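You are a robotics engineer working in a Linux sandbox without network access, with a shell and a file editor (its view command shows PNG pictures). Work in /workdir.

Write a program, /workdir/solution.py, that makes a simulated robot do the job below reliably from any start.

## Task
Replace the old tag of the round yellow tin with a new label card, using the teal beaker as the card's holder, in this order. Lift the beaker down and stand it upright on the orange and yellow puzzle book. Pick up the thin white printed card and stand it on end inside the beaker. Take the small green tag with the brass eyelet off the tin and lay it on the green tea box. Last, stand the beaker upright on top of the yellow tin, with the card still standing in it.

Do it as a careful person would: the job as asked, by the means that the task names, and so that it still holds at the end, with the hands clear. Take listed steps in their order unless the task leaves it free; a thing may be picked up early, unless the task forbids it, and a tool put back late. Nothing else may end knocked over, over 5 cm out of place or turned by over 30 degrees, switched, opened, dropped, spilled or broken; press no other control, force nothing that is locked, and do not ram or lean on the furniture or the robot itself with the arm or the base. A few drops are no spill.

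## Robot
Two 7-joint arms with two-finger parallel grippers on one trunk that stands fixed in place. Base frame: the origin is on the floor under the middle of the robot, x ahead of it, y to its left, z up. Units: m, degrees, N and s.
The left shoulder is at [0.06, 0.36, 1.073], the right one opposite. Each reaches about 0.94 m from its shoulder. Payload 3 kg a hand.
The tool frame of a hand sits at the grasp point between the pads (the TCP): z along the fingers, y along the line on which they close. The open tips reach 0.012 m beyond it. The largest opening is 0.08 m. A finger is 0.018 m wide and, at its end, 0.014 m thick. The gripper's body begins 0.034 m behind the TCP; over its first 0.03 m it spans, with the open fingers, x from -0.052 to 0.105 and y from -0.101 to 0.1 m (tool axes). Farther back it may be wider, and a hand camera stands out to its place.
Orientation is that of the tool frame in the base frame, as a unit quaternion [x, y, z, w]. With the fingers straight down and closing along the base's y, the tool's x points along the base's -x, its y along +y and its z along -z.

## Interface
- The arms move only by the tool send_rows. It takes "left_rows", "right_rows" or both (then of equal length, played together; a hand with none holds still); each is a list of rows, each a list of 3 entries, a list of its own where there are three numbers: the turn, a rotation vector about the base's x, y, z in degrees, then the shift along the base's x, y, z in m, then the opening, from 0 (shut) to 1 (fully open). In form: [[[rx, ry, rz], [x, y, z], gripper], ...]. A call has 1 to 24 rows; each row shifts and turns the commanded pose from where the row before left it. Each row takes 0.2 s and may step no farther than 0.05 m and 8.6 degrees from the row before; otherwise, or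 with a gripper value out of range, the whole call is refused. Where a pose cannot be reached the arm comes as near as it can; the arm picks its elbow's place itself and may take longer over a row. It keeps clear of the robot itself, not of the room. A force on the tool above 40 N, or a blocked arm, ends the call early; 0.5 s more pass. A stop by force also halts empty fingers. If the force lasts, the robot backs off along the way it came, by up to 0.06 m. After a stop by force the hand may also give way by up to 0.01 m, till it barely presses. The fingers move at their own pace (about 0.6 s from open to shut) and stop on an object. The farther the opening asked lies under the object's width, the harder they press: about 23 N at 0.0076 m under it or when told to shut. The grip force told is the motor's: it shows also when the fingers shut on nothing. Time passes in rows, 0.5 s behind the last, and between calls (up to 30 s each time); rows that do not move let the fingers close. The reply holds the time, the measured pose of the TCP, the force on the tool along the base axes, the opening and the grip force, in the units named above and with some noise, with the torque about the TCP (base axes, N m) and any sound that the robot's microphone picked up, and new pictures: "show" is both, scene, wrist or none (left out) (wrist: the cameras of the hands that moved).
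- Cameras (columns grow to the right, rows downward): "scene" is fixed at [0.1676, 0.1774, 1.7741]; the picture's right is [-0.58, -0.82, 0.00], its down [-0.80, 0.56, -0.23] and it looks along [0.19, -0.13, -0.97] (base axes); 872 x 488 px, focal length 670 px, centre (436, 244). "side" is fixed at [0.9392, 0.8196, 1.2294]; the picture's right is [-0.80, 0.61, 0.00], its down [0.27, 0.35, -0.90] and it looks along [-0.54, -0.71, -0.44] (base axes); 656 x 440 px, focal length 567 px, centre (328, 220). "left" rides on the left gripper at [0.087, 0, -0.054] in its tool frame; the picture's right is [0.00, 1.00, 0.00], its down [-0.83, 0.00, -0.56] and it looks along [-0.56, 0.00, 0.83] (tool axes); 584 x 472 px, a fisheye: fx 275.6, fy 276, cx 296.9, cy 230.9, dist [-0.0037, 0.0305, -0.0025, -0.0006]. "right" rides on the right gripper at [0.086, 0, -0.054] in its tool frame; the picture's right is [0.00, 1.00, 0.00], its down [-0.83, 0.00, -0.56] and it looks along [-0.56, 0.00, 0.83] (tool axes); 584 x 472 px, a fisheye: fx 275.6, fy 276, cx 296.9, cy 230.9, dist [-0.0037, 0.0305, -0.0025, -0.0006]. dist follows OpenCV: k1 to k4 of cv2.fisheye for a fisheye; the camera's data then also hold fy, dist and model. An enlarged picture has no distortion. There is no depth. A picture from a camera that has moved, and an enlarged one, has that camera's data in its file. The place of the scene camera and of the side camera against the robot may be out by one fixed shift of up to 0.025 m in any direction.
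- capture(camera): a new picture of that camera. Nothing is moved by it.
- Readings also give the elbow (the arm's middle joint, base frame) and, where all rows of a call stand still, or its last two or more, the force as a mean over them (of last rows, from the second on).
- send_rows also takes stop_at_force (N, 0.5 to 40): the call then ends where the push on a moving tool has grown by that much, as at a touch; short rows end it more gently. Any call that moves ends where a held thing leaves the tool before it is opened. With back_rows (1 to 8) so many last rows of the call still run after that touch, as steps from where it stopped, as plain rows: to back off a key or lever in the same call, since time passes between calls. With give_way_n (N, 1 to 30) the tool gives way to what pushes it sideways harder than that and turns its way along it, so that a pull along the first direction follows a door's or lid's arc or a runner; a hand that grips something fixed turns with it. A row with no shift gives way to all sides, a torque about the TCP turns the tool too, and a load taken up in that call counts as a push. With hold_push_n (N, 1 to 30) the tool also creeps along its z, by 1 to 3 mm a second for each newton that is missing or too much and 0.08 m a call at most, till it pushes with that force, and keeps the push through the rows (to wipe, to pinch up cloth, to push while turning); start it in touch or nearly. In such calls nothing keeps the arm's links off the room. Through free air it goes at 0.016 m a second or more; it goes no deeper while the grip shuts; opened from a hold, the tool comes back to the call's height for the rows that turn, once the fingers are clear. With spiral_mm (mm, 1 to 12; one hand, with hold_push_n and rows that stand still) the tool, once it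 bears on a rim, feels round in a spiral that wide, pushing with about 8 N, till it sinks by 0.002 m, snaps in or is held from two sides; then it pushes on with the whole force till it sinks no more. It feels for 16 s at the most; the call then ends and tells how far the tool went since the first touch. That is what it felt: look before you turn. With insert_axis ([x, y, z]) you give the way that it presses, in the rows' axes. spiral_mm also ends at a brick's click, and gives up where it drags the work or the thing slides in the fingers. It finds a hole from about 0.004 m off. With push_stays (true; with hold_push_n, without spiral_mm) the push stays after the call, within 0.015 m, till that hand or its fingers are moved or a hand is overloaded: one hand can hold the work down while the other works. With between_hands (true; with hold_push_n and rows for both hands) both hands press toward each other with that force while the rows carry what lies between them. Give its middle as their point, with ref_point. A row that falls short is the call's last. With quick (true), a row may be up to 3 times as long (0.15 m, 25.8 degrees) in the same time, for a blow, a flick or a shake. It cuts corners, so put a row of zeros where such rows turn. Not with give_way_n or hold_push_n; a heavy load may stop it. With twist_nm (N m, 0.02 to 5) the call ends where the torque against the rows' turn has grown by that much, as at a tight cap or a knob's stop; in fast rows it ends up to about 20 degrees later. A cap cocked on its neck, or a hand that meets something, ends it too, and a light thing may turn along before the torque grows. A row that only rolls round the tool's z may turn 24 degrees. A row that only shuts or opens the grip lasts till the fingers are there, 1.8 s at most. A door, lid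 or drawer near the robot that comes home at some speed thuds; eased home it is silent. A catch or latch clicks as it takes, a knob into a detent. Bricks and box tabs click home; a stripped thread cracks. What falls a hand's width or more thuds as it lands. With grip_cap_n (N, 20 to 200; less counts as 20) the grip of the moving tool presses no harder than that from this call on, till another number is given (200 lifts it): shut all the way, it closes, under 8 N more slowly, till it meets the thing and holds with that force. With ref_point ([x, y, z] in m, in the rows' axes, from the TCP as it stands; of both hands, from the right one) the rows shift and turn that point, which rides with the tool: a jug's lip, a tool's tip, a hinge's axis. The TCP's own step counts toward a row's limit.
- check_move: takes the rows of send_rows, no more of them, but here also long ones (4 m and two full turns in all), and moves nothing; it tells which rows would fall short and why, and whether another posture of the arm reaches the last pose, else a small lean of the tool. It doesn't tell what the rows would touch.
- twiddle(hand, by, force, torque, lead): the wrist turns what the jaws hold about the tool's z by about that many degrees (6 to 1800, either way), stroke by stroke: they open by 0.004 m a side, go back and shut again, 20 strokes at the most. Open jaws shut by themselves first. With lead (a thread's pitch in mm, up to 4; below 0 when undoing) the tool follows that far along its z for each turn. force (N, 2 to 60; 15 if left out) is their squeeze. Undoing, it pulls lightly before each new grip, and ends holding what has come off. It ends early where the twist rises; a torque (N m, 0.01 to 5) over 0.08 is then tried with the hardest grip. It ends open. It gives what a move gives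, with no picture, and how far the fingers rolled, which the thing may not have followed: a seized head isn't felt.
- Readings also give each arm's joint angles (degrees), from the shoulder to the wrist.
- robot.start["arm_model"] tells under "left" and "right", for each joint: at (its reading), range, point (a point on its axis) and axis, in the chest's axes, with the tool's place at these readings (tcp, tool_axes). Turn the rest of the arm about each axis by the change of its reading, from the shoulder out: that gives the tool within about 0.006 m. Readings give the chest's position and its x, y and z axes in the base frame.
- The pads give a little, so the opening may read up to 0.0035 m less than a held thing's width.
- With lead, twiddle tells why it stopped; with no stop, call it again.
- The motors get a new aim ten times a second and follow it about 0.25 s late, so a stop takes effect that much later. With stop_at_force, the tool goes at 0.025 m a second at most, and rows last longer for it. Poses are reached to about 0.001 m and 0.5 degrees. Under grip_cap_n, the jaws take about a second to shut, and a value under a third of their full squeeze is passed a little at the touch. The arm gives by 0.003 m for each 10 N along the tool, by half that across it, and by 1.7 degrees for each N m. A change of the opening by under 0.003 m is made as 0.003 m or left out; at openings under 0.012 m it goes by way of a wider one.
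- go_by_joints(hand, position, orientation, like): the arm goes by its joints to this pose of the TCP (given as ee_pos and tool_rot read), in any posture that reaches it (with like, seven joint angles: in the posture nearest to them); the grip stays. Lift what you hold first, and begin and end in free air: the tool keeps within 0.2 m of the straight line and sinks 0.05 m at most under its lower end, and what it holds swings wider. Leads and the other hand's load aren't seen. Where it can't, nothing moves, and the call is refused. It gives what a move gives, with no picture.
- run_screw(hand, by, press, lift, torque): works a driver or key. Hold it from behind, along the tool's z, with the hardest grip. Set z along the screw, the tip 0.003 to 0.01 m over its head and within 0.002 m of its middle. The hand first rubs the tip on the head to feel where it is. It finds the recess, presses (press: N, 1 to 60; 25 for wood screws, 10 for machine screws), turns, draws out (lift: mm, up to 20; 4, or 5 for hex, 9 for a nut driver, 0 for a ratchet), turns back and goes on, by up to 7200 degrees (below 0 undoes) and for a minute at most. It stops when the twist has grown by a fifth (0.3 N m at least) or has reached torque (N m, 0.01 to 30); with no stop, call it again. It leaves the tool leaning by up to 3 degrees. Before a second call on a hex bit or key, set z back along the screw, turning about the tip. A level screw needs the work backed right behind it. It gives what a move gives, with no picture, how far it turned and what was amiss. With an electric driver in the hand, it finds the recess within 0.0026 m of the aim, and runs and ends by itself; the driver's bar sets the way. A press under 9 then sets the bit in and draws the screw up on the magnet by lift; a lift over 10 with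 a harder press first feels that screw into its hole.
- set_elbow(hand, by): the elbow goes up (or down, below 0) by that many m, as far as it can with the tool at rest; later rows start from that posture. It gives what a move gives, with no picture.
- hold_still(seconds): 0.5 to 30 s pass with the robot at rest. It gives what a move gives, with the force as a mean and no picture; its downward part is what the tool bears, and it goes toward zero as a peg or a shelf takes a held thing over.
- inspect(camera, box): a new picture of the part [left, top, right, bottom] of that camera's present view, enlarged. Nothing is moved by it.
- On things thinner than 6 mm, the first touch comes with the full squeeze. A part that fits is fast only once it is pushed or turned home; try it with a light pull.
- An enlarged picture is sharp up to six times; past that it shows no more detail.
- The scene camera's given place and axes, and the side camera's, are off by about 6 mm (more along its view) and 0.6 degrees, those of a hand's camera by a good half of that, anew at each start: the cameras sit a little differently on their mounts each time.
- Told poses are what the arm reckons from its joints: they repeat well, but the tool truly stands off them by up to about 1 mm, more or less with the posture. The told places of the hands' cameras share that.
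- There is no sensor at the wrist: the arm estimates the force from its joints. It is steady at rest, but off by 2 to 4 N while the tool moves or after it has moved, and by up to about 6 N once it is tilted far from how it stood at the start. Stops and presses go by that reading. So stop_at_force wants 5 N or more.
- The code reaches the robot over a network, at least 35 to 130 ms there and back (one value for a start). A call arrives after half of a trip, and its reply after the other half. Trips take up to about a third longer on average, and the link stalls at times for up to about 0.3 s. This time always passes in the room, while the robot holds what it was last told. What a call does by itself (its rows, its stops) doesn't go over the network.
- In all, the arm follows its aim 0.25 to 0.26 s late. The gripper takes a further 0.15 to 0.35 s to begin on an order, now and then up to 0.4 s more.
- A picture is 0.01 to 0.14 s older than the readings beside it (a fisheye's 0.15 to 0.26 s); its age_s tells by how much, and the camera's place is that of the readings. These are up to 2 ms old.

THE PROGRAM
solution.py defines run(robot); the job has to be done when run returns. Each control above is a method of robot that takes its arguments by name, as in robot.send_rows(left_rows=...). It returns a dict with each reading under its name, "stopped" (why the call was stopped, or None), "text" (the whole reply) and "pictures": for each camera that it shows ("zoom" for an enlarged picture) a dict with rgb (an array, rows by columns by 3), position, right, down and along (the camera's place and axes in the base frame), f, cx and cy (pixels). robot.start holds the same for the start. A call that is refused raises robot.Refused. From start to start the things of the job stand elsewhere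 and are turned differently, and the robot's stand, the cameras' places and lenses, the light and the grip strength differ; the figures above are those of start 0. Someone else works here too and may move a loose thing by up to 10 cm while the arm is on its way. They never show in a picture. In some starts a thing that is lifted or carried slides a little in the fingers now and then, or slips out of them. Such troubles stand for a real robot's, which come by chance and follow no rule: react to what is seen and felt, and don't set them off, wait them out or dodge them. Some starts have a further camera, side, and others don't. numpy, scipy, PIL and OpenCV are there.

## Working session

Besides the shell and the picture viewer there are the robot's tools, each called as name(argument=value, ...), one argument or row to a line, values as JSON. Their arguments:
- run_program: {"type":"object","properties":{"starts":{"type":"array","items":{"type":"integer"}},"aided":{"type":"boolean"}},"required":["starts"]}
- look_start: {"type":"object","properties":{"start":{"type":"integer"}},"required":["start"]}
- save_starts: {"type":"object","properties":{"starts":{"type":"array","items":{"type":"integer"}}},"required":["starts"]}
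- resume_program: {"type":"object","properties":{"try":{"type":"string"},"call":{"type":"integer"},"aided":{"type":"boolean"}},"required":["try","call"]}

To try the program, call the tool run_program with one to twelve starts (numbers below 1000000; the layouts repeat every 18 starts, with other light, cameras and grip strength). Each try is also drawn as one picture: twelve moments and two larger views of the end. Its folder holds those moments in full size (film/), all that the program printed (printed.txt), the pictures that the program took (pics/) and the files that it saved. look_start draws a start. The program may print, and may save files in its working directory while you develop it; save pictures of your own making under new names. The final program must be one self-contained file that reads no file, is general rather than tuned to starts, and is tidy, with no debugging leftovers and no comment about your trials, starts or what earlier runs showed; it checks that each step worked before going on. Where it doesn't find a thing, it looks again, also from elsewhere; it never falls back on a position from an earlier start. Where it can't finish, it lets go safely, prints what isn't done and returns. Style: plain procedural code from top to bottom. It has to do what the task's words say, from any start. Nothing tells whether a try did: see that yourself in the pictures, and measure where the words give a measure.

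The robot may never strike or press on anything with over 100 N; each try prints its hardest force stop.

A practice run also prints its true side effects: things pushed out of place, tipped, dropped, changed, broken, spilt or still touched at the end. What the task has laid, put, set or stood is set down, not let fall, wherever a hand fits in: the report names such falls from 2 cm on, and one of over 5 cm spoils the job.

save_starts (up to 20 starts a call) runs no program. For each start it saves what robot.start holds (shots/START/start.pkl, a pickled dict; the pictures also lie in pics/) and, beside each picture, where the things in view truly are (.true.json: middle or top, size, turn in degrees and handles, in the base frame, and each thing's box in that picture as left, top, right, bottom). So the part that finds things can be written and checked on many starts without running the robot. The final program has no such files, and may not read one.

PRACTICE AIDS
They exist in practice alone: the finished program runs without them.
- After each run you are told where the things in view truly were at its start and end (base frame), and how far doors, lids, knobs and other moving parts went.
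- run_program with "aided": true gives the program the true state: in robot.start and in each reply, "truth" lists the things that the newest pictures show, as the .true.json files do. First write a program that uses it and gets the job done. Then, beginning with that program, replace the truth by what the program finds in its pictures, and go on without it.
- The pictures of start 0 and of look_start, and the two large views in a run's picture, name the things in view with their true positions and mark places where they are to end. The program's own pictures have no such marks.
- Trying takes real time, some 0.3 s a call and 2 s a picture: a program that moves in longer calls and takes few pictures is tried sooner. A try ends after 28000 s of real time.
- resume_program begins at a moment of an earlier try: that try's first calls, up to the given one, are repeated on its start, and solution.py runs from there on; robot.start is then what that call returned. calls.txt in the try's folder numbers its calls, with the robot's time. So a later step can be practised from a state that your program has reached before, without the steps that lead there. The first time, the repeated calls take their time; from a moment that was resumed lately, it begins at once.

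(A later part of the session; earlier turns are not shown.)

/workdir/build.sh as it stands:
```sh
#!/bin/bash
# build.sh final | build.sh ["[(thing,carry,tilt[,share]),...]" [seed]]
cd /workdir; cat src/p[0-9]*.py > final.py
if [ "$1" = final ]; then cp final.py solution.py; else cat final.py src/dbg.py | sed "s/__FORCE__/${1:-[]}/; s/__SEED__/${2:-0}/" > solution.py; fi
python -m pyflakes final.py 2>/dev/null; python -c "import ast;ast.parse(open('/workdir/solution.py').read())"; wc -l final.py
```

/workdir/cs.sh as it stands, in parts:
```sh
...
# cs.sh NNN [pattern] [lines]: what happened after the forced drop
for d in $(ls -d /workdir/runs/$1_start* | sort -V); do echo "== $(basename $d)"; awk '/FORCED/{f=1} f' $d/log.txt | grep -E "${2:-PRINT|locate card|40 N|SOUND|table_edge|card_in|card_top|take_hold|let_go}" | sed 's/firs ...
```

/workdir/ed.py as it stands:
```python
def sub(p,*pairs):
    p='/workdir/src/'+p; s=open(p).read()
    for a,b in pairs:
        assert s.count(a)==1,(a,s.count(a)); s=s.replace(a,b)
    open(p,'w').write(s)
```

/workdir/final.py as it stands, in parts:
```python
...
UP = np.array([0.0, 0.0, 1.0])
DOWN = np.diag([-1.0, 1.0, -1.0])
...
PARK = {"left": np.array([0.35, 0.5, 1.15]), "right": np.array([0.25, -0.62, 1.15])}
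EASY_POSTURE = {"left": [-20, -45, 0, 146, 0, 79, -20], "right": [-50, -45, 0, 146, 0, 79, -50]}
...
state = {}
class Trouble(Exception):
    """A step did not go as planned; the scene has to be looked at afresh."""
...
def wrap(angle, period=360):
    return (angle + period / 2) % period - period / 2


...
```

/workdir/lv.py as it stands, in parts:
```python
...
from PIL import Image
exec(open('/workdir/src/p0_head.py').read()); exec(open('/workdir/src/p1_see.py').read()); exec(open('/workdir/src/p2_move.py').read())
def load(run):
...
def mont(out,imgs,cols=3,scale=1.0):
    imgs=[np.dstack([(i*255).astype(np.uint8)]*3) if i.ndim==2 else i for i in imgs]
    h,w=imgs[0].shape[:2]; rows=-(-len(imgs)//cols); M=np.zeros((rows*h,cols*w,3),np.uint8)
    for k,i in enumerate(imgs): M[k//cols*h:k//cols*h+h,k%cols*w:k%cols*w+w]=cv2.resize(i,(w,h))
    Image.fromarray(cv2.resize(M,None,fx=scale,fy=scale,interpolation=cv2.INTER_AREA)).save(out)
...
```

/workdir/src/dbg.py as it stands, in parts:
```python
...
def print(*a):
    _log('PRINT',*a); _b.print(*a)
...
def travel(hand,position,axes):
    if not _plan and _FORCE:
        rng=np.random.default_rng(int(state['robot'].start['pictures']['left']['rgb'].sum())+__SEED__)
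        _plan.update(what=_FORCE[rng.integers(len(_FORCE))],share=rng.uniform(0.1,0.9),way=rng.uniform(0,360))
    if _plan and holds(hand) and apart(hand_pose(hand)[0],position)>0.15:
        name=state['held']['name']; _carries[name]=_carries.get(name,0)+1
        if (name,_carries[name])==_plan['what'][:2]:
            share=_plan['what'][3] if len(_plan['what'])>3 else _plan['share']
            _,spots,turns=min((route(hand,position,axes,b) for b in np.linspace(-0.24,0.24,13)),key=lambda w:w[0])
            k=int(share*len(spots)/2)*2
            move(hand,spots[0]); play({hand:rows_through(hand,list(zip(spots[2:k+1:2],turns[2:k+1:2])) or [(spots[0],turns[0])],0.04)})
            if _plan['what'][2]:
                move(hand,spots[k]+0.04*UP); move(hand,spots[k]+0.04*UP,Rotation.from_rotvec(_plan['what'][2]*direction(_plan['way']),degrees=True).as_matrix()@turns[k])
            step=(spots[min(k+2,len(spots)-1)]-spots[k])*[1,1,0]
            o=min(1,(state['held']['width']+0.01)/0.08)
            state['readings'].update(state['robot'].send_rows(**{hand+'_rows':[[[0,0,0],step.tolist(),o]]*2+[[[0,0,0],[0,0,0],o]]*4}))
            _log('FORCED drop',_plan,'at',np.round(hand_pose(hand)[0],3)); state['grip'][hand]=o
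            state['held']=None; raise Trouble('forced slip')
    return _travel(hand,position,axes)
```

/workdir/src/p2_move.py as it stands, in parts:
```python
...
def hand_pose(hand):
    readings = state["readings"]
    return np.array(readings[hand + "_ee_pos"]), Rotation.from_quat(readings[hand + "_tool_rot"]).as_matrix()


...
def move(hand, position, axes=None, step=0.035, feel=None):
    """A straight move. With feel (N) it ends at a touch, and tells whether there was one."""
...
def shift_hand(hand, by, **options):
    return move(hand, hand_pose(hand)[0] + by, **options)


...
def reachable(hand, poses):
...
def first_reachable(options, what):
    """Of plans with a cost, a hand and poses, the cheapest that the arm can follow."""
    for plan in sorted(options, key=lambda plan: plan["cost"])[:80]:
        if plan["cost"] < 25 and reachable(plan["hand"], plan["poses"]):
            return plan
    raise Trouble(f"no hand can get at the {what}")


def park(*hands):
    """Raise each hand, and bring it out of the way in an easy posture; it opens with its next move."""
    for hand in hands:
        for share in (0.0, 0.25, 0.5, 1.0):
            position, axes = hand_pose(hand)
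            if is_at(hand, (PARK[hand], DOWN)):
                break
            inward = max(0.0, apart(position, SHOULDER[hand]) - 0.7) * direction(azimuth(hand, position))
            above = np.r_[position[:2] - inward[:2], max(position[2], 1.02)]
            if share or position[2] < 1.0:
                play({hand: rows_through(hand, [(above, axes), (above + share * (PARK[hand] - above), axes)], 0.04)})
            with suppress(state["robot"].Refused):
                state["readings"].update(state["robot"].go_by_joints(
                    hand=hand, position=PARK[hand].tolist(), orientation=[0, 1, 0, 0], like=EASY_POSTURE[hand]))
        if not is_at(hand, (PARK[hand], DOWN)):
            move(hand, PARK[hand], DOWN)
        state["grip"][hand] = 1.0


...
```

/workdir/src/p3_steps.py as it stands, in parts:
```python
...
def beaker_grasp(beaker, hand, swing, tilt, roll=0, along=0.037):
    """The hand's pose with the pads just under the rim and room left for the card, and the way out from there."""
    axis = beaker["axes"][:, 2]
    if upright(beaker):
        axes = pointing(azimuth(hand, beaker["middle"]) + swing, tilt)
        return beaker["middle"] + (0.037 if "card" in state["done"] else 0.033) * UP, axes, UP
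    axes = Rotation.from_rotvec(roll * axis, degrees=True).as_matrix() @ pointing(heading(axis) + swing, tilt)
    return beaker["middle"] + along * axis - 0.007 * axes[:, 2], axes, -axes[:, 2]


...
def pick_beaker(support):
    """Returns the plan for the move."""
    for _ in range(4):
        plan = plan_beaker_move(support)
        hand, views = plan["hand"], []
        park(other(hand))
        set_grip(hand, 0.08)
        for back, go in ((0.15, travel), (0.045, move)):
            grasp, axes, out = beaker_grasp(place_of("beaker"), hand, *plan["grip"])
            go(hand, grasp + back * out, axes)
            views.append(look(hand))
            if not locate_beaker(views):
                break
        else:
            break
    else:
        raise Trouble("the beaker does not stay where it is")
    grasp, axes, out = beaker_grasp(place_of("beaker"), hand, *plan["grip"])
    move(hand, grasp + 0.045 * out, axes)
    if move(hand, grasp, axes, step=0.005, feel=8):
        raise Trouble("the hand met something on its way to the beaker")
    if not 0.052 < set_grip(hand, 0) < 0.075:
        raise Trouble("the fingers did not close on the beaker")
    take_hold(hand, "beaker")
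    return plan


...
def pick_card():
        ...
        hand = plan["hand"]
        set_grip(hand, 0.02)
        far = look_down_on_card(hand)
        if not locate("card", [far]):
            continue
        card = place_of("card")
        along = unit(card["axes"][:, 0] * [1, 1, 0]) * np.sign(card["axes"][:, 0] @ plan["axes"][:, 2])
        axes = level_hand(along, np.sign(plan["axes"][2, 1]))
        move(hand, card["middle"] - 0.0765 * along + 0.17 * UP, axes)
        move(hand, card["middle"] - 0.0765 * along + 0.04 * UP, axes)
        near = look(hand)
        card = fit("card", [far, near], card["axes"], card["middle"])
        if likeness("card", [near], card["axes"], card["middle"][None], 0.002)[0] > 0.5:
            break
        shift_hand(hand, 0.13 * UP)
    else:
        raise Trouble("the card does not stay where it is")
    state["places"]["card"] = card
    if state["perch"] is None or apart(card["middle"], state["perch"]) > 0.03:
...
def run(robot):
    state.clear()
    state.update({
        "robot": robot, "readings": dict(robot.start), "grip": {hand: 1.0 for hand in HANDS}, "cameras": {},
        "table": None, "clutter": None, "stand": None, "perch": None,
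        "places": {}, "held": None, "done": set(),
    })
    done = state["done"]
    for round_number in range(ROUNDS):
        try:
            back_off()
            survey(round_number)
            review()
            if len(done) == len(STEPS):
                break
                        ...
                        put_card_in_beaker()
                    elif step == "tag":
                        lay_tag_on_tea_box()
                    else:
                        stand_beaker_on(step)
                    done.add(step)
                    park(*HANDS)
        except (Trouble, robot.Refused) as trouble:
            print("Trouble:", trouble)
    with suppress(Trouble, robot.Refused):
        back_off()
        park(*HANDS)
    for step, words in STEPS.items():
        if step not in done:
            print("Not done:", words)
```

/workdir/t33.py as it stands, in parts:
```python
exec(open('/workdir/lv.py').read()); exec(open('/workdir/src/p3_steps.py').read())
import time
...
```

```bash
cd /workdir && echo "== 4" && awk '/FORCED/{f=1} f' runs/022_start4/log.txt | awk '{print} /PRINT Trouble: the right hand/{exit}' | tail -14 | sed 's/ [0-9.]*s$//' | cut -c1-250; echo "== 9"; awk '/FORCED/{f=1} f' runs/022_start9/log.txt | grep -E "FORCED|PRINT|plan |STOP|SOUND|locate|set_down|let_go" | sed 's/ [0-9.]*s$//; s/first_reachable . //' | cut -c1-150
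```

```text
== 4
[ 143.3] search book . . None  -> [ 0.3728 -0.3251  0.6354] yaw -82.2 lean 0.0 s 0.61  TRUE err [-0.2 -1.1  1.4]
[ 143.3] locate book . 0.6354342500465813  -> True [ 0.3728 -0.3251  0.6354] yaw -82.2 lean 0.0 s 0.61 TRUE err [-0.2 -1.1  1.4]
[ 143.3] search beaker . . .  -> [ 0.3725 -0.3243  0.6889] yaw 1.0 lean 0.0 s 0.68  TRUE err [-0.5  0.7  0.9]
[ 143.3] locate beaker . 0.6889448396578695  -> True [ 0.3725 -0.3243  0.6889] yaw 1.0 lean 0.0 s 0.68 TRUE err [-0.5  0.7  0.9]
[ 150.3] park left right  -> None at [0.3499 0.4997 1.1503] q [-22, -44, -3, 146, -2, 78, -23] F [1.4, 0.1, 1.6] o 0.0799
[ 150.3] first_reachable . card  -> plan right cost 3.02   z [ 0.24  0.97 -0.  ] y [0. 0. 1.] 
[ 152.0] set_grip right 0.02  -> 0.0202 
[ 152.0] park left  -> None at [0.3499 0.4997 1.1502] q [-22, -44, -3, 146, -2, 78, -23] F [1.4, 0.2, 1.5] o 0.0799
[ 160.4] travel right [0.5426 0.1529 0.9104] z[ 0.  0. -1.]y[-0.73  0.69  0.  ]  -> None at [0.5446 0.154  0.9109] q [11, 49, 47, 86, -39, 63, 20] F [2.3, 3.0, 2.2] o 0.0202
[ 162.3] VIEW 19 right
[ 162.3] search card . . None  -> [0.522  0.1327 0.7597] yaw 76.1 lean 0.0 s 1.00  TRUE err [-1.   0.7 -0.3]
[ 162.3] locate card .  -> True [0.522  0.1327 0.7597] yaw 76.1 lean 0.0 s 1.00 TRUE err [-1.   0.7 -0.3]
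[ 166.1] move right [0.5036 0.0585 0.9297] z[ 0.24  0.97 -0.  ]y[0. 0. 1.]  -> False at [0.5036 0.0578 0.9305] q [-39, 97, 65, 131, -55, -24, 35] F [0.3, 0.3, 5.4] o 0.0202
[ 168.2] PRINT Trouble: the right hand cannot reach [0.504 0.058 0.8  ]
== 9
[  73.0] FORCED drop {'what': ('beaker', 1, 45), 'share': 0.8347761312320207, 'way': 166.37088184493484} at [ 0.435 -0.199  0.837]
[  73.0] PRINT Trouble: forced slip
[  95.8] beaker  -> plan left cost 2.99 (0, 20, 12, -0.03) 0  
[ 121.4] locate beaker . None  -> True [ 0.4846 -0.3097  0.6695] yaw -53.8 lean 86.5 s 0.91 TRUE err [ 1.6  0.3 -0.5]
[ 124.4] locate beaker . None  -> True [ 0.4827 -0.3087  0.6718] yaw -53.2 lean 86.5 s 0.96 TRUE err [-0.3  1.3  1.8]
[ 140.6] STOP call 56 stopped in row 16 (left hand): touch l
[ 144.4] STOP call 57 stopped in row 3 (left hand): touch li
[ 145.6] set_down left [0.7318 0.3612 0.6664] z[-0.34 -0.2  -0.92]y[ 0.01 -0.98  0.21]  -> True 
[ 146.7] let_go 0.08  -> None 
[ 146.7] PRINT Trouble: the beaker had to be laid in the open first
[ 172.1] beaker  -> plan left cost 2.34 (0, -35, 0) 0  
[ 194.5] locate beaker . None  -> True [0.696  0.3476 0.6647] yaw -178.8 lean 86.5 s 1.00 TRUE err [-0.  -1.4  2.7]
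[ 197.3] locate beaker . None  -> True [0.6959 0.3479 0.6644] yaw -178.3 lean 86.5 s 1.00 TRUE err [-0.1 -1.1  2.4]
[ 212.2] STOP call 85 stopped in row 18 (left hand): touch l
[ 216.4] set_down left [ 0.4206 -0.269   0.7299] z[ 0.39 -0.68 -0.62]y[ 0.87  0.5  -0.  ]  -> True 
[ 217.5] let_go 0.08  -> None 
[ 221.6] locate book . 0.6340424624472821  -> True [ 0.4235 -0.2747  0.634 ] yaw -82.3 lean 0.0 s 0.69 TRUE err [ 0.5 -0.7  0. ]
[ 221.6] locate beaker . 0.6875784656775127  -> True [ 0.4248 -0.274   0.6876] yaw 0.4 lean 0.0 s 0.58 TRUE err [ 0.8  0.  -0.4]
[ 227.4] card  -> plan right cost 2.56   z [-0.  1.  0.] y [0. 0. 1.] 
[ 238.3] locate card .  -> True [0.5795 0.1753 0.7603] yaw 90.0 lean 0.0 s 1.00 TRUE err [-0.5  0.3  0.3]
[ 265.7] locate beaker . 0.6875784656775127  -> True [ 0.4237 -0.2739  0.6876] yaw -0.2 lean 0.0 s 0.62 TRUE err [-0.3  0.1 -0.4]
[ 278.4] let_go 0.008  -> None 
[ 282.4] locate beaker . 0.6875784656775127  -> True [ 0.4224 -0.2742  0.6876] yaw 0.2 lean 0.0 s 0.67 TRUE err [-0.6  0.8 -0.4]
[ 290.6] tag  -> plan left cost 0.60   z [ 0.  0. -1.] y [-0.05  1.    0.  ] 
[ 298.3] locate tag .  -> True [0.7939 0.2013 0.6837] yaw 89.9 lean 0.0 s 1.00 TRUE err [-1.1  0.3  2. ]
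[ 300.9] locate tag .  -> True [0.794  0.2014 0.683 ] yaw 89.9 lean 0.0 s 0.99 TRUE err [-1.   0.4  1.3]
[ 306.4] STOP call 137 stopped in row 9 (left hand): the held thing left the tool; the commanded pose is now the measured one
[ 308.7] PRINT Trouble: the tag is no longer in the fingers
[ 331.1] tag  -> plan left cost 0.11   z [ 0.  0. -1.] y [-0.01  1.    0.  ] 
[ 352.6] locate tag .  -> True [0.713  0.3642 0.6348] yaw 86.8 lean 0.0 s 0.99 TRUE err [-1.   1.2  3.1]
[ 355.1] locate tag .  -> True [0.7134 0.3643 0.6334] yaw 86.8 lean 0.0 s 0.99 TRUE err [-0.6  1.3  1.7]
[ 363.3] locate tea box .  -> True [0.5298 0.3959 0.6665] yaw 90.1 lean 0.0 s 1.00 TRUE err [-0.2  0.9 -0.5]
[ 368.8] set_down left [0.5299 0.3961 0.7222] z[-0. -0. -1.]y[-0.07  1.    0.  ]  -> True 
[ 370.3] let_go 0.03  -> None 
[ 376.3] beaker  -> plan left cost 0.17 (0, 20) 0  
[ 386.4] locate beaker . 0.6875545824534532  -> True [ 0.4236 -0.2741  0.6876] yaw -0.2 lean 0.0 s 0.60 TRUE err [ 0.6  0.9 -0.4]
[ 388.9] locate beaker . 0.6875545824534532  -> True [ 0.4238 -0.2741  0.6876] yaw 1.6 lean 0.0 s 0.61 TRUE err [ 0.8  0.9 -0.4]
[ 401.4] locate tin .  -> True [0.7953 0.2016 0.6562] yaw -1.2 lean 0.0 s 1.00 TRUE err [0.3 0.6 1.2]
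[ 402.2] STOP call 184 stopped in row 6 (left hand): touch li
[ 404.1] STOP call 185 stopped in row 4 (left hand): touch li
[ 405.4] set_down left [0.7956 0.2013 0.7681] z[ 0.33 -0.07 -0.94]y[ 0.21  0.98 -0.  ]  -> True 
[ 406.6] let_go 0.08  -> None 
[ 409.1] locate tin . 0.6562182454157122  -> True [0.7964 0.2017 0.6562] yaw -0.3 lean 0.0 s 0.61 TRUE err [1.4 0.7 1.2]
[ 409.1] locate beaker . None  -> True [0.802  0.1982 0.7311] yaw 1.7 lean 0.0 s 0.95 TRUE err [-1.   1.2  1.1]
[ 409.1] locate beaker . 0.7307193577601093  -> True [0.8023 0.1982 0.7307] yaw -1.2 lean 0.0 s 0.96 TRUE err [-0.7  1.2  0.7]
```

```bash
cd /workdir && grep -E "FORCED|STOP|SOUND" runs/022_start4/log.txt | head -5 | cut -c1-170; python - <<'EOF'
import pickle,glob,numpy as np
V=pickle.load(open('/workdir/runs/022_start4/views.pkl','rb'))
last=None
for i,v in enumerate(V[:22]):
    if 'truth' in v and 'card' in v['truth']:
        c=v['truth']['card']; cur=(c['centre'],{k:x for k,x in c.items() if 'turn' in k or 'yaw' in k})
        if cur!=last: print(i,v['t'],cur); last=cur
# things that moved without being handled, over all runs
seen=set()
for f in sorted(glob.glob('/workdir/runs/0*/views.pkl')):
    try: V=pickle.load(open(f,'rb'))
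    except Exception: continue
    st=f.split('/')[-2]
    for n in ('book','tin','tea box'):
        L=[v['truth'][n] for v in V if 'truth' in v and n in v['truth']]
        if len(L)>1:
            d=np.array(L[-1]['centre'])-L[0]['centre']
            if np.linalg.norm(d)>0.006: print(st,n,np.round(d,3),[ (L[0][k],L[-1][k]) for k in L[0] if 'turn' in k or 'yaw' in k])
EOF
grep -h "y\[0. 0. 1.\]\|y\[-0. -0.  1.\]\|y\[ 0. -0.  1.\]\|y\[-0.  0.  1.\]" runs/01[0-6]_start*/log.txt | grep "move right" | grep "0\.80\|0\.79" | sed 's/.*move right//; s/z\[.*q / /; s/F.*//' | sort | awk 'NR%2' | head -14
```

```text
[  69.0] FORCED drop {'what': ('beaker', 1, 45), 'share': 0.17490612865549665, 'way': 212.04679198294218} at [0.456 0.197 0.853]
[ 128.7] STOP call 63 stopped in row 17 (left hand): touch l
0 9.2 ([0.53, 0.125, 0.76], {'yaw': -90.0})
9 81.6 ([0.523, 0.132, 0.76], {'yaw': -104.0})
 [ 0.5293 -0.0017  0.8002]  [-50, 99, 66, 123, 27, 19, -49] 
 [ 0.5797 -0.0015  0.8001]  [-46, 99, 68, 114, 24, 24, -44] 
 [0.5292 0.0485 0.8002]  [-41, 99, 68, 117, 37, 18, -57] 
 [0.5297 0.0489 0.7997]  [-41, 99, 68, 117, 37, 18, -57] 
 [0.5298 0.0486 0.7996]  [-41, 99, 69, 118, 38, 17, -57] 
 [0.53   0.0493 0.8003]  [-41, 99, 69, 117, 37, 17, -56] 
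 [0.5303 0.0491 0.8006]  [-41, 99, 68, 117, 36, 18, -56] 
 [0.5794 0.1007 0.8008]  [-29, 99, 71, 103, 37, 21, -53] 
```

```bash
cd /workdir && grep -H "locate .* -> False" runs/0{0,10,11,15}*/log.txt | sed 's/runs\///; s/\/log.txt//; s/ [0-9.]*s$//' | cut -c1-150 | head; echo; grep -l "left the tool" runs/*/log.txt | tr '\n' ' '; ls runs | sed 's/_start.*//' | uniq -c | tr '\n' ' '; python - <<'EOF'
import pickle,glob,numpy as np
for f in sorted(glob.glob('/workdir/runs/0*/views.pkl')):
    try: V=pickle.load(open(f,'rb'))
    except Exception: continue
    st=f.split('/')[-2]
    if st[:3]>='016': continue
    for n,z in (('beaker',0.755),('card',0.76),('tag',0.687),('beaker',0.688)):
        L=[v['truth'][n] for v in V if 'truth' in v and n in v['truth'] and abs(v['truth'][n]['centre'][2]-z)<0.002]
        if len(L)>1:
            d=np.array(L[-1]['centre'])-L[0]['centre']
            if np.linalg.norm(d)>0.008: print(st,n,np.round(d,3),L[0]['yaw'],L[-1]['yaw'])
EOF
```

```text
009_start4:[ 166.0] locate tea box .  -> False [0.5091 0.362  0.6734] yaw -0.1 lean 0.0 s 0.48 TRUE err [29.1 17.   6.4]
009_start4:[ 168.2] locate tea box .  -> False [0.4989 0.3331 0.6734] yaw 0.3 lean 0.0 s 0.59 TRUE err [ 18.9 -11.9   6.4]

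runs/006_start11/log.txt runs/006_start14/log.txt runs/006_start3/log.txt runs/006_start43/log.txt runs/006_start47/log.txt runs/007_start5/log.txt runs/010_start11/log.txt runs/010_start3/log.txt runs/022_start9/log.txt       1 002       1 003      12 004       8 005       9 006      12 007       2 008       4 009       9 010       3 011       1 012       1 013       1 014       1 015       6 016       4 017       1 018       1 019       3 020       2 021       4 022 010_start3 beaker [-0.107 -0.66   0.   ] -90.0 -153.0grep: runs/015*/log.txt: No such file or directory
```

```bash
cd /workdir && awk '$0 ~ /16[2-9]\./' runs/022_start4/calls.txt | cut -c1-120 | head -8; cat > solution.py <<'EOF'
import numpy as np
from scipy.spatial.transform import Rotation as R
def run(robot):
    s=robot.start; p=np.array(s['right_ee_pos']); q=s['right_tool_rot']; print(p,s['right_joint angles'])
    A=R.from_quat(q); al=A.as_matrix()[:,2]
    c,sn=np.cos(np.radians(46)),np.sin(np.radians(46))
    D=R.from_euler('z',46,degrees=True)*R.from_matrix(np.diag([-1.,1,-1]))
    spin=(D*A.inv()).as_rotvec(degrees=True).tolist()
    rows=[[[0,0,0],[0,0,-0.13],.25],[[0,0,0],[0,0,-0.04],.25],[[0,0,0],(0.03*al).tolist(),.25],[[0,0,0],[0,0,.02],.25],[spin,(0.03*al+[0,0,.11]).tolist(),.25]]
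    print('now',robot.check_move(right_rows=rows)['text'][:200])
    for like in ([-41,95,68,117,37,18,-57],[-30,60,30,120,130,60,-150],[-30,60,30,120,-130,60,100],[-30,70,40,120,90,50,-110]):
        try: r=robot.go_by_joints(hand='right',position=p.tolist(),orientation=q,like=like)
        except robot.Refused as e: print(like,'refused',str(e)[:150]); continue
        print(like,'->',np.round(r['right_joint angles']),robot.check_move(right_rows=rows)['text'][:200])
EOF
```

```text
75 162.3 s send_rows
76 166.1 s send_rows
77 167.4 s send_rows
78 168.2 s send_rows
79 169.3 s send_rows
```

resume_program(
  try="022_start4",
  call=76,
)

```text
start 4: the program ran to its end; ended at 187 s after 9 calls; force stops 0; side effects: none; picture: runs/023_start4/film.png
truly, at the start (base frame, m): picnic beaker middle [0.48, 0.345, 0.755], turned -90.0 degrees; puzzle book middle [0.373, -0.324, 0.634], turned -82.0 degrees; code card middle [0.53, 0.125, 0.76], turned -90.0 degrees; tarp tab with an open eyelet middle [0.745, 0.151, 0.687], turned -90.0 degrees; tea box middle [0.48, 0.345, 0.667], turned -90.0 degrees; mint tin middle [0.745, 0.151, 0.655], turned -90.0 degrees; candles box middle [0.53, 0.125, 0.695], turned -90.0 degrees; fan rotor middle [0.821, -0.319, 0.996], turned to 0.0 degrees (shut 0.0, open 360.0)
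truly, at the end (base frame, m): picnic beaker middle [0.373, -0.325, 0.688], turned -8.0 degrees; puzzle book middle [0.373, -0.324, 0.634], turned -82.0 degrees; code card middle [0.523, 0.132, 0.76], turned -104.0 degrees; tarp tab with an open eyelet middle [0.745, 0.151, 0.687], turned -90.0 degrees; tea box middle [0.48, 0.345, 0.667], turned -90.0 degrees; mint tin middle [0.745, 0.151, 0.655], turned -90.0 degrees; candles box middle [0.53, 0.125, 0.695], turned -90.0 degrees; card box middle [0.294, 0.043, 0.662], turned -115.0 degrees; speaker key middle [0.762, -0.065, 0.716], slid to -0.0 (shut 0.0, open 0.003); low bamboo table middle [0.58, 0.045, 0.316], turned -90.0 degrees; snack packet middle [0.456, -0.155, 0.64], turned -65.0 degrees; portable speaker middle [0.762, -0.065, 0.672], turned -98.0 degrees
truly, parts that move: fan rotor turns from 0 (shut) to 360 (open) degrees: 0 at the start, 0 to 0 on the way, 0 at the end; speaker key slides from 0 (shut) to 3 (open) mm: -0 at the start, -0 to -0 on the way, -0 at the end; fan speed key slides from 0 (shut) to 3 (open) mm: -0 at the start, -0 to -0 on the way, -0 at the end
[0.5035 0.0578 0.9302] [-39.3, 97.2, 65.1, 131.1, -55.1, -24.1, 35.3]
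now right hand would fall short: row 1, 2, 3, 4, 5 (row 1: joint 2, 6 at its end (1 is at the shoulder); short by 0.035 m and 1.0 degrees; another posture of the arm reaches the last pose)
[-41, 95, 68, 117, 37, 18, -57] -> [-28.  45.  60. 129. 119.  47. -91.] every row is in reach
[-30, 60, 30, 120, 130, 60, -150] -> [-28.  45.  60. 129. 119.  47. -91.] every row is in reach
[-30, 60, 30, 120, -130, 60, 100] -> [ 117.   96.  -72.  138. -164.   99.   -7.] right hand would fall short: row 5 (row 5: joint 2, 5 at its end (1 is at the shoulder); short by 0.106 m and 98.0 degrees; another posture of the arm reaches the last pose)
[-30, 70, 40, 120, 90, 50, -110] -> [-31.  50.  64. 128. 117.  42. -93.] every row is in reach
```

```bash
cd /workdir && python - <<'EOF'
from ed import sub
sub('p2_move.py',
('''    """Of plans with a cost, a hand and poses, the cheapest that the arm can follow."""
    for plan in sorted(options, key=lambda plan: plan["cost"])[:80]:
        if plan["cost"] < 25 and reachable(plan["hand"], plan["poses"]):
            return plan
    raise Trouble(f"no hand can get at the {what}")
''','''    """Of plans with a cost, a hand and poses, the cheapest that the arm can follow. One that has failed costs more."""
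    for plan, failed in product(options, state["failed"]):
        if plan["hand"] == failed["hand"] and all(np.allclose(*pair, atol=0.03) for pair in zip(plan["poses"][1], failed["poses"][1])):
            plan["cost"] += 1.0
    for plan in sorted(options, key=lambda plan: plan["cost"])[:80]:
        if plan["cost"] < 25 and reachable(plan["hand"], plan["poses"]):
            state["plans"].append(plan)
            return plan
    raise Trouble(f"no hand can get at the {what}")


def change_posture(hand, position, axes, like):
    with suppress(state["robot"].Refused):
        state["readings"].update(state["robot"].go_by_joints(
            hand=hand, position=position.tolist(), orientation=Rotation.from_matrix(axes).as_quat().tolist(), like=like))


def flip_wrist(hand):
    """Bend the wrist the other way, with the tool a little higher."""
    *arm, roll, bend, spin = state["readings"][hand + "_joint angles"]
    shift_hand(hand, 0.04 * UP)
    change_posture(hand, *hand_pose(hand), [*arm, wrap(roll + 180), -bend, wrap(spin + 180)])
'''),
('''            with suppress(state["robot"].Refused):
                state["readings"].update(state["robot"].go_by_joints(
                    hand=hand, position=PARK[hand].tolist(), orientation=[0, 1, 0, 0], like=EASY_POSTURE[hand]))
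''','''            change_posture(hand, PARK[hand], DOWN, EASY_POSTURE[hand])
'''))
sub('p3_steps.py',
('''        move(hand, card["middle"] - 0.0765 * along + 0.17 * UP, axes)
        move(hand, card["middle"] - 0.0765 * along + 0.04 * UP, axes)
''','''        ready = card["middle"] - 0.0765 * along
        move(hand, ready + 0.17 * UP, axes)
        if not reachable(hand, [(ready, axes), (ready + 0.03 * along, axes)]):
            flip_wrist(hand)
        move(hand, ready + 0.04 * UP, axes)
'''),
('''        "places": {}, "held": None, "done": set(),
''','''        "places": {}, "held": None, "done": set(), "plans": [], "failed": [],
'''),
('''            print("Trouble:", trouble)
''','''            print("Trouble:", trouble)
            state["failed"] += state["plans"][-1:]
            state["plans"].clear()
'''))
EOF
./build.sh "[('beaker',1,45)]" 2
```

```text
1355 final.py
```

run_program(
  starts=[4,13],
  aided=true,
)

```text
start 4: the program ran to its end; ended at 307 s after 146 calls; force stops 0; side effects: none; picture: runs/024_start4/film.png
truly, at the start (base frame, m): picnic beaker middle [0.48, 0.345, 0.755], turned -90.0 degrees; puzzle book middle [0.373, -0.324, 0.634], turned -82.0 degrees; code card middle [0.53, 0.125, 0.76], turned -90.0 degrees; tarp tab with an open eyelet middle [0.745, 0.151, 0.687], turned -90.0 degrees; tea box middle [0.48, 0.345, 0.667], turned -90.0 degrees; mint tin middle [0.745, 0.151, 0.655], turned -90.0 degrees; candles box middle [0.53, 0.125, 0.695], turned -90.0 degrees; fan rotor middle [0.821, -0.319, 0.996], turned to 0.0 degrees (shut 0.0, open 360.0)
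truly, at the end (base frame, m): picnic beaker middle [0.746, 0.151, 0.73], turned -93.0 degrees; puzzle book middle [0.373, -0.324, 0.634], turned -82.0 degrees; code card middle [0.746, 0.152, 0.747], turned 61.0 degrees; tarp tab with an open eyelet middle [0.481, 0.347, 0.712], turned -90.0 degrees; tea box middle [0.48, 0.345, 0.667], turned -90.0 degrees; mint tin middle [0.745, 0.151, 0.655], turned -90.0 degrees
truly, parts that move: fan rotor turns from 0 (shut) to 360 (open) degrees: 0 at the start, 0 to 0 on the way, 0 at the end; speaker key slides from 0 (shut) to 3 (open) mm: -0 at the start, -0 to -0 on the way, -0 at the end; fan speed key slides from 0 (shut) to 3 (open) mm: -0 at the start, -0 to -0 on the way, -0 at the end
Trouble: the left hand cannot reach [0.464 0.246 0.852]

start 13: the program ran to its end; ended at 480 s after 215 calls; force stops 0; side effects: none; picture: runs/024_start13/film.png
truly, at the start (base frame, m): picnic beaker middle [0.48, 0.395, 0.755], turned -90.0 degrees; puzzle book middle [0.373, -0.274, 0.634], turned -82.0 degrees; code card middle [0.53, 0.175, 0.76], turned -90.0 degrees; tarp tab with an open eyelet middle [0.745, 0.201, 0.687], turned -90.0 degrees; tea box middle [0.48, 0.395, 0.667], turned -90.0 degrees; mint tin middle [0.745, 0.201, 0.655], turned -90.0 degrees; snack packet middle [0.456, -0.105, 0.64], turned -65.0 degrees; card box middle [0.294, 0.093, 0.662], turned -115.0 degrees
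truly, at the end (base frame, m): picnic beaker middle [0.747, 0.2, 0.73], turned -23.0 degrees; puzzle book middle [0.373, -0.274, 0.634], turned -82.0 degrees; code card middle [0.747, 0.202, 0.735], turned 86.0 degrees; tarp tab with an open eyelet middle [0.481, 0.396, 0.712], turned -90.0 degrees; tea box middle [0.48, 0.395, 0.667], turned -90.0 degrees; mint tin middle [0.745, 0.201, 0.655], turned -90.0 degrees
truly, parts that move: fan rotor turns from 0 (shut) to 360 (open) degrees: 0 at the start, 0 to 0 on the way, 0 at the end; speaker key slides from 0 (shut) to 3 (open) mm: -0 at the start, -0 to -0 on the way, -0 at the end; fan speed key slides from 0 (shut) to 3 (open) mm: -0 at the start, -0 to -0 on the way, -0 at the end
Trouble: forced slip
Trouble: the beaker had to be laid in the open first
Trouble: the beaker is no longer in the fingers
Trouble: the beaker is no longer in the fingers
```

```bash
cd /workdir; awk '/FORCED/{f=1} f' runs/024_start13/log.txt | grep -E "FORCED|PRINT|plan |STOP|SOUND|locate beaker|set_down|let_go|set_grip left 0 |set_grip right 0 " | sed 's/ [0-9.]*s$//; s/first_reachable . //; s/; the commanded.*//' | cut -c1-140 | head -34
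```

```text
[  69.5] FORCED drop {'what': ('beaker', 1, 45), 'share': 0.7221285373444338, 'way': 330.77916194922295} at [ 0.36  -0.121  0.828]
[  69.5] PRINT Trouble: forced slip
[  95.2] beaker  -> plan left cost 1.08 (180, -35, 0, -0.03) 90  
[ 116.9] locate beaker . None  -> True [ 0.287  -0.0581  0.6623] yaw 165.5 lean 86.5 s 0.78 TRUE err [-0.   0.9  0.3]
[ 119.5] locate beaker . None  -> True [ 0.2874 -0.0582  0.6624] yaw 165.5 lean 86.5 s 0.83 TRUE err [0.4 0.8 0.4]
[ 125.1] set_grip left 0  -> 0.0616 
[ 131.9] STOP call 50 stopped in row 18 (left hand): touch l
[ 136.1] set_down left [0.6508 0.3951 0.6658] z[ 0.   -0.57 -0.82]y[-1.  0. -0.]  -> True 
[ 137.1] let_go 0.08  -> None 
[ 137.1] PRINT Trouble: the beaker had to be laid in the open first
[ 162.1] beaker  -> plan left cost 2.43 (180, 15, 0) 135  
[ 181.2] locate beaker . None  -> True [0.6533 0.3588 0.664 ] yaw -90.3 lean 86.5 s 1.00 TRUE err [ 0.3 -1.2  2. ]
[ 183.9] locate beaker . None  -> True [0.6534 0.359  0.6635] yaw -90.4 lean 86.5 s 0.99 TRUE err [ 0.4 -1.   1.5]
[ 189.3] set_grip left 0  -> 0.0683 
[ 189.3] STOP call 74 stopped in row 3 (left hand): the held thing left the tool
[ 190.7] PRINT Trouble: the beaker is no longer in the fingers
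[ 216.5] beaker  -> plan left cost 8.42 (180, 15, 0) 135  
[ 233.9] locate beaker . None  -> True [0.6518 0.3284 0.664 ] yaw -87.2 lean 86.5 s 0.95 TRUE err [-0.2 -1.6  2. ]
[ 236.6] locate beaker . None  -> True [0.6519 0.3288 0.6636] yaw -87.1 lean 86.5 s 0.96 TRUE err [-0.1 -1.2  1.6]
[ 241.8] set_grip left 0  -> 0.0685 
[ 241.8] STOP call 97 stopped in row 3 (left hand): the held thing left the tool
[ 243.1] PRINT Trouble: the beaker is no longer in the fingers
[ 268.1] beaker  -> plan left cost 13.82 (180, 15, 0) 135  
[ 288.5] locate beaker . None  -> True [0.6538 0.311  0.6631] yaw -86.8 lean 86.5 s 1.00 TRUE err [-0.2 -2.   1.1]
[ 291.2] locate beaker . None  -> True [0.6539 0.3112 0.6631] yaw -86.5 lean 86.5 s 0.99 TRUE err [-0.1 -1.8  1.1]
[ 296.4] set_grip left 0  -> 0.0685 
[ 305.0] STOP call 126 stopped in row 17 (left hand): touch l
[ 309.0] set_down left [ 0.3745 -0.2676  0.7279] z[-0.3  -0.9  -0.32]y[-0.95  0.32  0.  ]  -> True 
[ 310.2] let_go 0.08  -> None 
[ 317.8] locate beaker . 0.688048283476954  -> True [ 0.3732 -0.2748  0.688 ] yaw -2.2 lean 0.0 s 0.56 TRUE err [1.2 1.2 0. ]
[ 322.5] card  -> plan right cost 2.38   z [0. 1. 0.] y [0. 0. 1.] 
[ 344.2] set_grip right 0  -> 0.0007 
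[ 350.6] set_grip right 0  -> 0.0007 
[ 362.1] locate beaker . 0.688048283476954  -> True [ 0.3715 -0.2752  0.688 ] yaw -0.3 lean 0.0 s 0.66 TRUE err [-0.5  0.8  0. ]
```

```bash
cd /workdir && for t in "183.9\] locate" "291.2\] locate"; do grep -A7 "$t" runs/024_start13/log.txt | tail -6 | sed 's/ [0-9.]*s$//; s/q \[[^]]*\]//' | cut -c1-210; echo; done; grep -n "left the tool" -A2 runs/010_start{3,11}/log.txt runs/022_start9/log.txt | grep -E "set_grip|tool" | cut -c1-140; python - <<'EOF'
exec(open('/workdir/lv.py').read())
V=load('024_start13')
I=[i for i,v in enumerate(V) if 'rgb' in v and (183<v['t']<185 or 290<v['t']<292)]
mont('v/a.png',[V[i]['rgb'] for i in I],2,0.8)
EOF
```

```text
[ 187.6] move left [0.6531 0.3203 0.6725] z[ 0.    0.26 -0.97]y[-1.    0.01  0.  ] {'step': 0.005, 'feel': 8} -> False at [0.653  0.3202 0.6722]  F [1.4, 1.7, -2.6] o 0.0798
[ 189.3] set_grip left 0  -> 0.0683 
[ 189.3] take_hold left beaker  -> None 
[ 189.3] STOP call 74 stopped in row 3 (left hand): the held thing left the tool; the commanded pose is now the measured one
[ 190.7] PRINT Trouble: the beaker is no longer in the fingers
[ 191.9] set_grip left 0.048600000000000004  -> 0.0483 

[ 294.7] move left [0.6563 0.2726 0.6722] z[-0.02  0.26 -0.97]y[-1.   -0.06  0.  ] {'step': 0.005, 'feel': 8} -> False at [0.6556 0.2725 0.6723]  F [3.6, 3.3, -0.1] o 0.08
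[ 296.4] set_grip left 0  -> 0.0685 
[ 296.4] take_hold left beaker  -> None 
[ 297.8] move left [0.6556 0.2724 0.7662]  -> False at [0.6557 0.2726 0.7667]  F [2.8, 1.5, -3.4] o 0.0685
[ 304.2] move left [ 0.3745 -0.2676  0.7779] z[-0.3  -0.9  -0.32]y[-0.95  0.32  0.  ]  -> False at [ 0.3748 -0.2677  0.7771]  F [-1.6, 4.6, -2.5] o 0.0683
[ 304.2] travel left [ 0.3745 -0.2676  0.7779] z[-0.3  -0.9  -0.32]y[-0.95  0.32  0.  ]  -> None at [ 0.3748 -0.2677  0.7771]  F [-1.6, 4.6, -2.5] o 0.0683

runs/010_start3/log.txt:139:[ 205.2] STOP call 96 stopped in row 7 (left hand): the held thing left the tool; the commanded pose is now the 
runs/010_start3/log.txt-141-[ 208.4] set_grip left 0.0312  -> 0.0309  3.7s
runs/010_start11/log.txt:36:[  69.9] STOP call 24 stopped in row 1 (left hand): the held thing left the tool; the commanded pose is now the 
runs/010_start11/log.txt-38-[  71.6] set_grip left 0.0347  -> 0.0351  2.4s
runs/022_start9/log.txt:196:[ 306.4] STOP call 137 stopped in row 9 (left hand): the held thing left the tool; the commanded pose is now the
runs/022_start9/log.txt-198-[ 309.7] set_grip left 0.012  -> 0.012  2.2s
```

View /workdir/v/a.png

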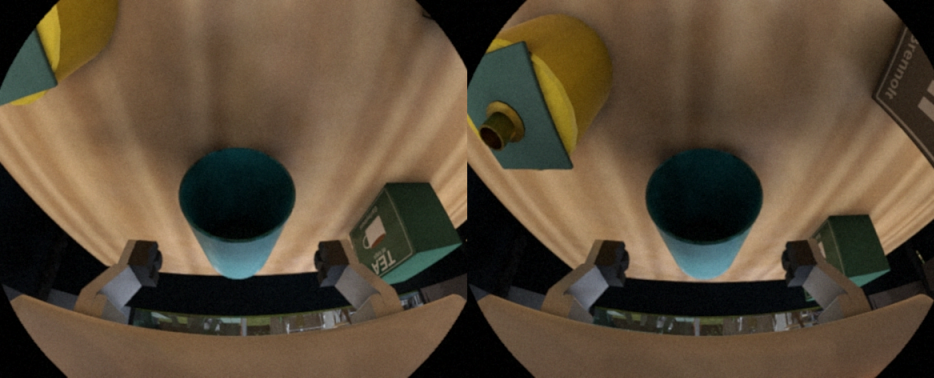

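```bash
cd /workdir && python - <<'EOF'
from ed import sub
sub('p3_steps.py',
('''along * axis - 0.007 * axes[:, 2]''','''along * axis - 0.003 * axes[:, 2]'''),
('''    if move(hand, grasp, axes, step=0.005, feel=8):
''','''    if move(hand, grasp, axes, step=0.004, feel=8) and (hand_pose(hand)[0] - grasp) @ out > 0.004:
'''))
sub('dbg.py',('''                move(hand,spots[k]+0.04*UP); move(hand,spots[k]+0.04*UP,Rotation''','''              move(hand,spots[k]+0.04*UP)
              with suppress(Trouble): move(hand,spots[k]+0.04*UP,Rotation'''))
EOF
./build.sh "[('beaker',1,45),('beaker',2,45)]" 3
```

```text
1355 final.py
```

run_program(
  starts=[13,1,10,16],
  aided=true,
)

```text
start 13: the program ran to its end; ended at 365 s after 176 calls; force stops 0; side effects: none; picture: runs/025_start13/film.png
truly, at the start (base frame, m): picnic beaker middle [0.48, 0.395, 0.755], turned -90.0 degrees; puzzle book middle [0.373, -0.274, 0.634], turned -82.0 degrees; code card middle [0.53, 0.175, 0.76], turned -90.0 degrees; tarp tab with an open eyelet middle [0.745, 0.201, 0.687], turned -90.0 degrees; tea box middle [0.48, 0.395, 0.667], turned -90.0 degrees; mint tin middle [0.745, 0.201, 0.655], turned -90.0 degrees; snack packet middle [0.456, -0.105, 0.64], turned -65.0 degrees; card box middle [0.294, 0.093, 0.662], turned -115.0 degrees
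truly, at the end (base frame, m): picnic beaker middle [0.747, 0.201, 0.73], turned -178.0 degrees; puzzle book middle [0.373, -0.274, 0.634], turned -82.0 degrees; code card middle [0.747, 0.202, 0.735], turned 84.0 degrees; tarp tab with an open eyelet middle [0.481, 0.395, 0.712], turned -90.0 degrees; tea box middle [0.48, 0.395, 0.667], turned -90.0 degrees; mint tin middle [0.745, 0.201, 0.655], turned -90.0 degrees
truly, parts that move: fan rotor turns from 0 (shut) to 360 (open) degrees: 0 at the start, 0 to 0 on the way, 0 at the end; speaker key slides from 0 (shut) to 3 (open) mm: -0 at the start, -0 to -0 on the way, -0 at the end; fan speed key slides from 0 (shut) to 3 (open) mm: -0 at the start, -0 to -0 on the way, -0 at the end
Trouble: forced slip
Trouble: the left hand cannot reach [ 0.373 -0.275  0.773]

start 1: the program ran to its end; ended at 372 s after 169 calls; force stops 0; side effects: none; picture: runs/025_start1/film.png
truly, at the start (base frame, m): picnic beaker middle [0.48, 0.345, 0.755], turned -90.0 degrees; puzzle book middle [0.373, -0.324, 0.634], turned -82.0 degrees; code card middle [0.53, 0.125, 0.76], turned -90.0 degrees; tarp tab with an open eyelet middle [0.745, 0.151, 0.687], turned -90.0 degrees; tea box middle [0.48, 0.345, 0.667], turned -90.0 degrees; mint tin middle [0.745, 0.151, 0.655], turned -90.0 degrees; speaker key middle [0.762, -0.065, 0.716], slid to -0.0 (shut 0.0, open 0.003); fan rotor middle [0.821, -0.319, 0.996], turned to 0.0 degrees (shut 0.0, open 360.0); candles box middle [0.53, 0.125, 0.695], turned -90.0 degrees; cordless fan middle [0.822, -0.313, 0.867], turned -98.0 degrees; portable speaker middle [0.762, -0.065, 0.672], turned -98.0 degrees; snack packet middle [0.456, -0.155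, 0.64], turned -65.0 degrees; low bamboo table middle [0.58, 0.045, 0.316], turned -90.0 degrees; fan speed key middle [0.764, -0.26, 0.667], slid to -0.0 (shut 0.0, open 0.003)
truly, at the end (base frame, m): picnic beaker middle [0.744, 0.151, 0.73], turned 153.0 degrees; puzzle book middle [0.373, -0.324, 0.634], turned -82.0 degrees; code card middle [0.745, 0.149, 0.736], turned -51.0 degrees; tarp tab with an open eyelet middle [0.481, 0.352, 0.712], turned 0.0 degrees; tea box middle [0.48, 0.345, 0.667], turned -90.0 degrees; mint tin middle [0.745, 0.151, 0.655], turned -90.0 degrees
truly, parts that move: speaker key slides from 0 (shut) to 3 (open) mm: -0 at the start, -0 to -0 on the way, -0 at the end; fan rotor turns from 0 (shut) to 360 (open) degrees: 0 at the start, 0 to 0 on the way, 0 at the end; fan speed key slides from 0 (shut) to 3 (open) mm: -0 at the start, -0 to -0 on the way, -0 at the end
Trouble: forced slip
Trouble: the beaker had to be laid in the open first

start 10: the program ran to its end; ended at 311 s after 139 calls; force stops 0; side effects: none; picture: runs/025_start10/film.png
truly, at the start (base frame, m): picnic beaker middle [0.48, 0.345, 0.755], turned -90.0 degrees; puzzle book middle [0.373, -0.324, 0.634], turned -82.0 degrees; code card middle [0.53, 0.125, 0.76], turned -90.0 degrees; tarp tab with an open eyelet middle [0.745, 0.151, 0.687], turned -90.0 degrees; tea box middle [0.48, 0.345, 0.667], turned -90.0 degrees; mint tin middle [0.745, 0.151, 0.655], turned -90.0 degrees; candles box middle [0.53, 0.125, 0.695], turned -90.0 degrees; card box middle [0.294, 0.043, 0.662], turned -115.0 degrees; snack packet middle [0.456, -0.155, 0.64], turned -65.0 degrees
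truly, at the end (base frame, m): picnic beaker middle [0.746, 0.149, 0.73], turned -96.0 degrees; puzzle book middle [0.373, -0.324, 0.634], turned -82.0 degrees; code card middle [0.746, 0.149, 0.747], turned -93.0 degrees; tarp tab with an open eyelet middle [0.481, 0.345, 0.712], turned -90.0 degrees; tea box middle [0.48, 0.345, 0.667], turned -90.0 degrees; mint tin middle [0.745, 0.151, 0.655], turned -90.0 degrees
truly, parts that move: fan rotor turns from 0 (shut) to 360 (open) degrees: 0 at the start, 0 to 0 on the way, 0 at the end; speaker key slides from 0 (shut) to 3 (open) mm: -0 at the start, -0 to -0 on the way, -0 at the end; fan speed key slides from 0 (shut) to 3 (open) mm: -0 at the start, -0 to -0 on the way, -0 at the end
Trouble: forced slip

start 16: the program ran to its end; ended at 375 s after 176 calls; force stops 0; side effects: none; picture: runs/025_start16/film.png
truly, at the start (base frame, m): picnic beaker middle [0.53, 0.295, 0.755], turned -90.0 degrees; puzzle book middle [0.423, -0.374, 0.634], turned -82.0 degrees; code card middle [0.58, 0.075, 0.76], turned -90.0 degrees; tarp tab with an open eyelet middle [0.795, 0.101, 0.687], turned -90.0 degrees; tea box middle [0.53, 0.295, 0.667], turned -90.0 degrees; mint tin middle [0.795, 0.101, 0.655], turned -90.0 degrees; candles box middle [0.58, 0.075, 0.695], turned -90.0 degrees
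truly, at the end (base frame, m): picnic beaker middle [0.796, 0.101, 0.73], turned -66.0 degrees; puzzle book middle [0.423, -0.374, 0.634], turned -82.0 degrees; code card middle [0.797, 0.103, 0.735], turned 72.0 degrees; tarp tab with an open eyelet middle [0.531, 0.3, 0.712], turned -90.0 degrees; tea box middle [0.53, 0.295, 0.667], turned -90.0 degrees; mint tin middle [0.795, 0.101, 0.655], turned -90.0 degrees
truly, parts that move: speaker key slides from 0 (shut) to 3 (open) mm: -0 at the start, -0 to -0 on the way, -0 at the end; fan speed key slides from 0 (shut) to 3 (open) mm: -0 at the start, -0 to -0 on the way, -0 at the end; fan rotor turns from 0 (shut) to 360 (open) degrees: 0 at the start, 0 to 0 on the way, 0 at the end
Trouble: forced slip
Trouble: the beaker does not stand well on the book
```

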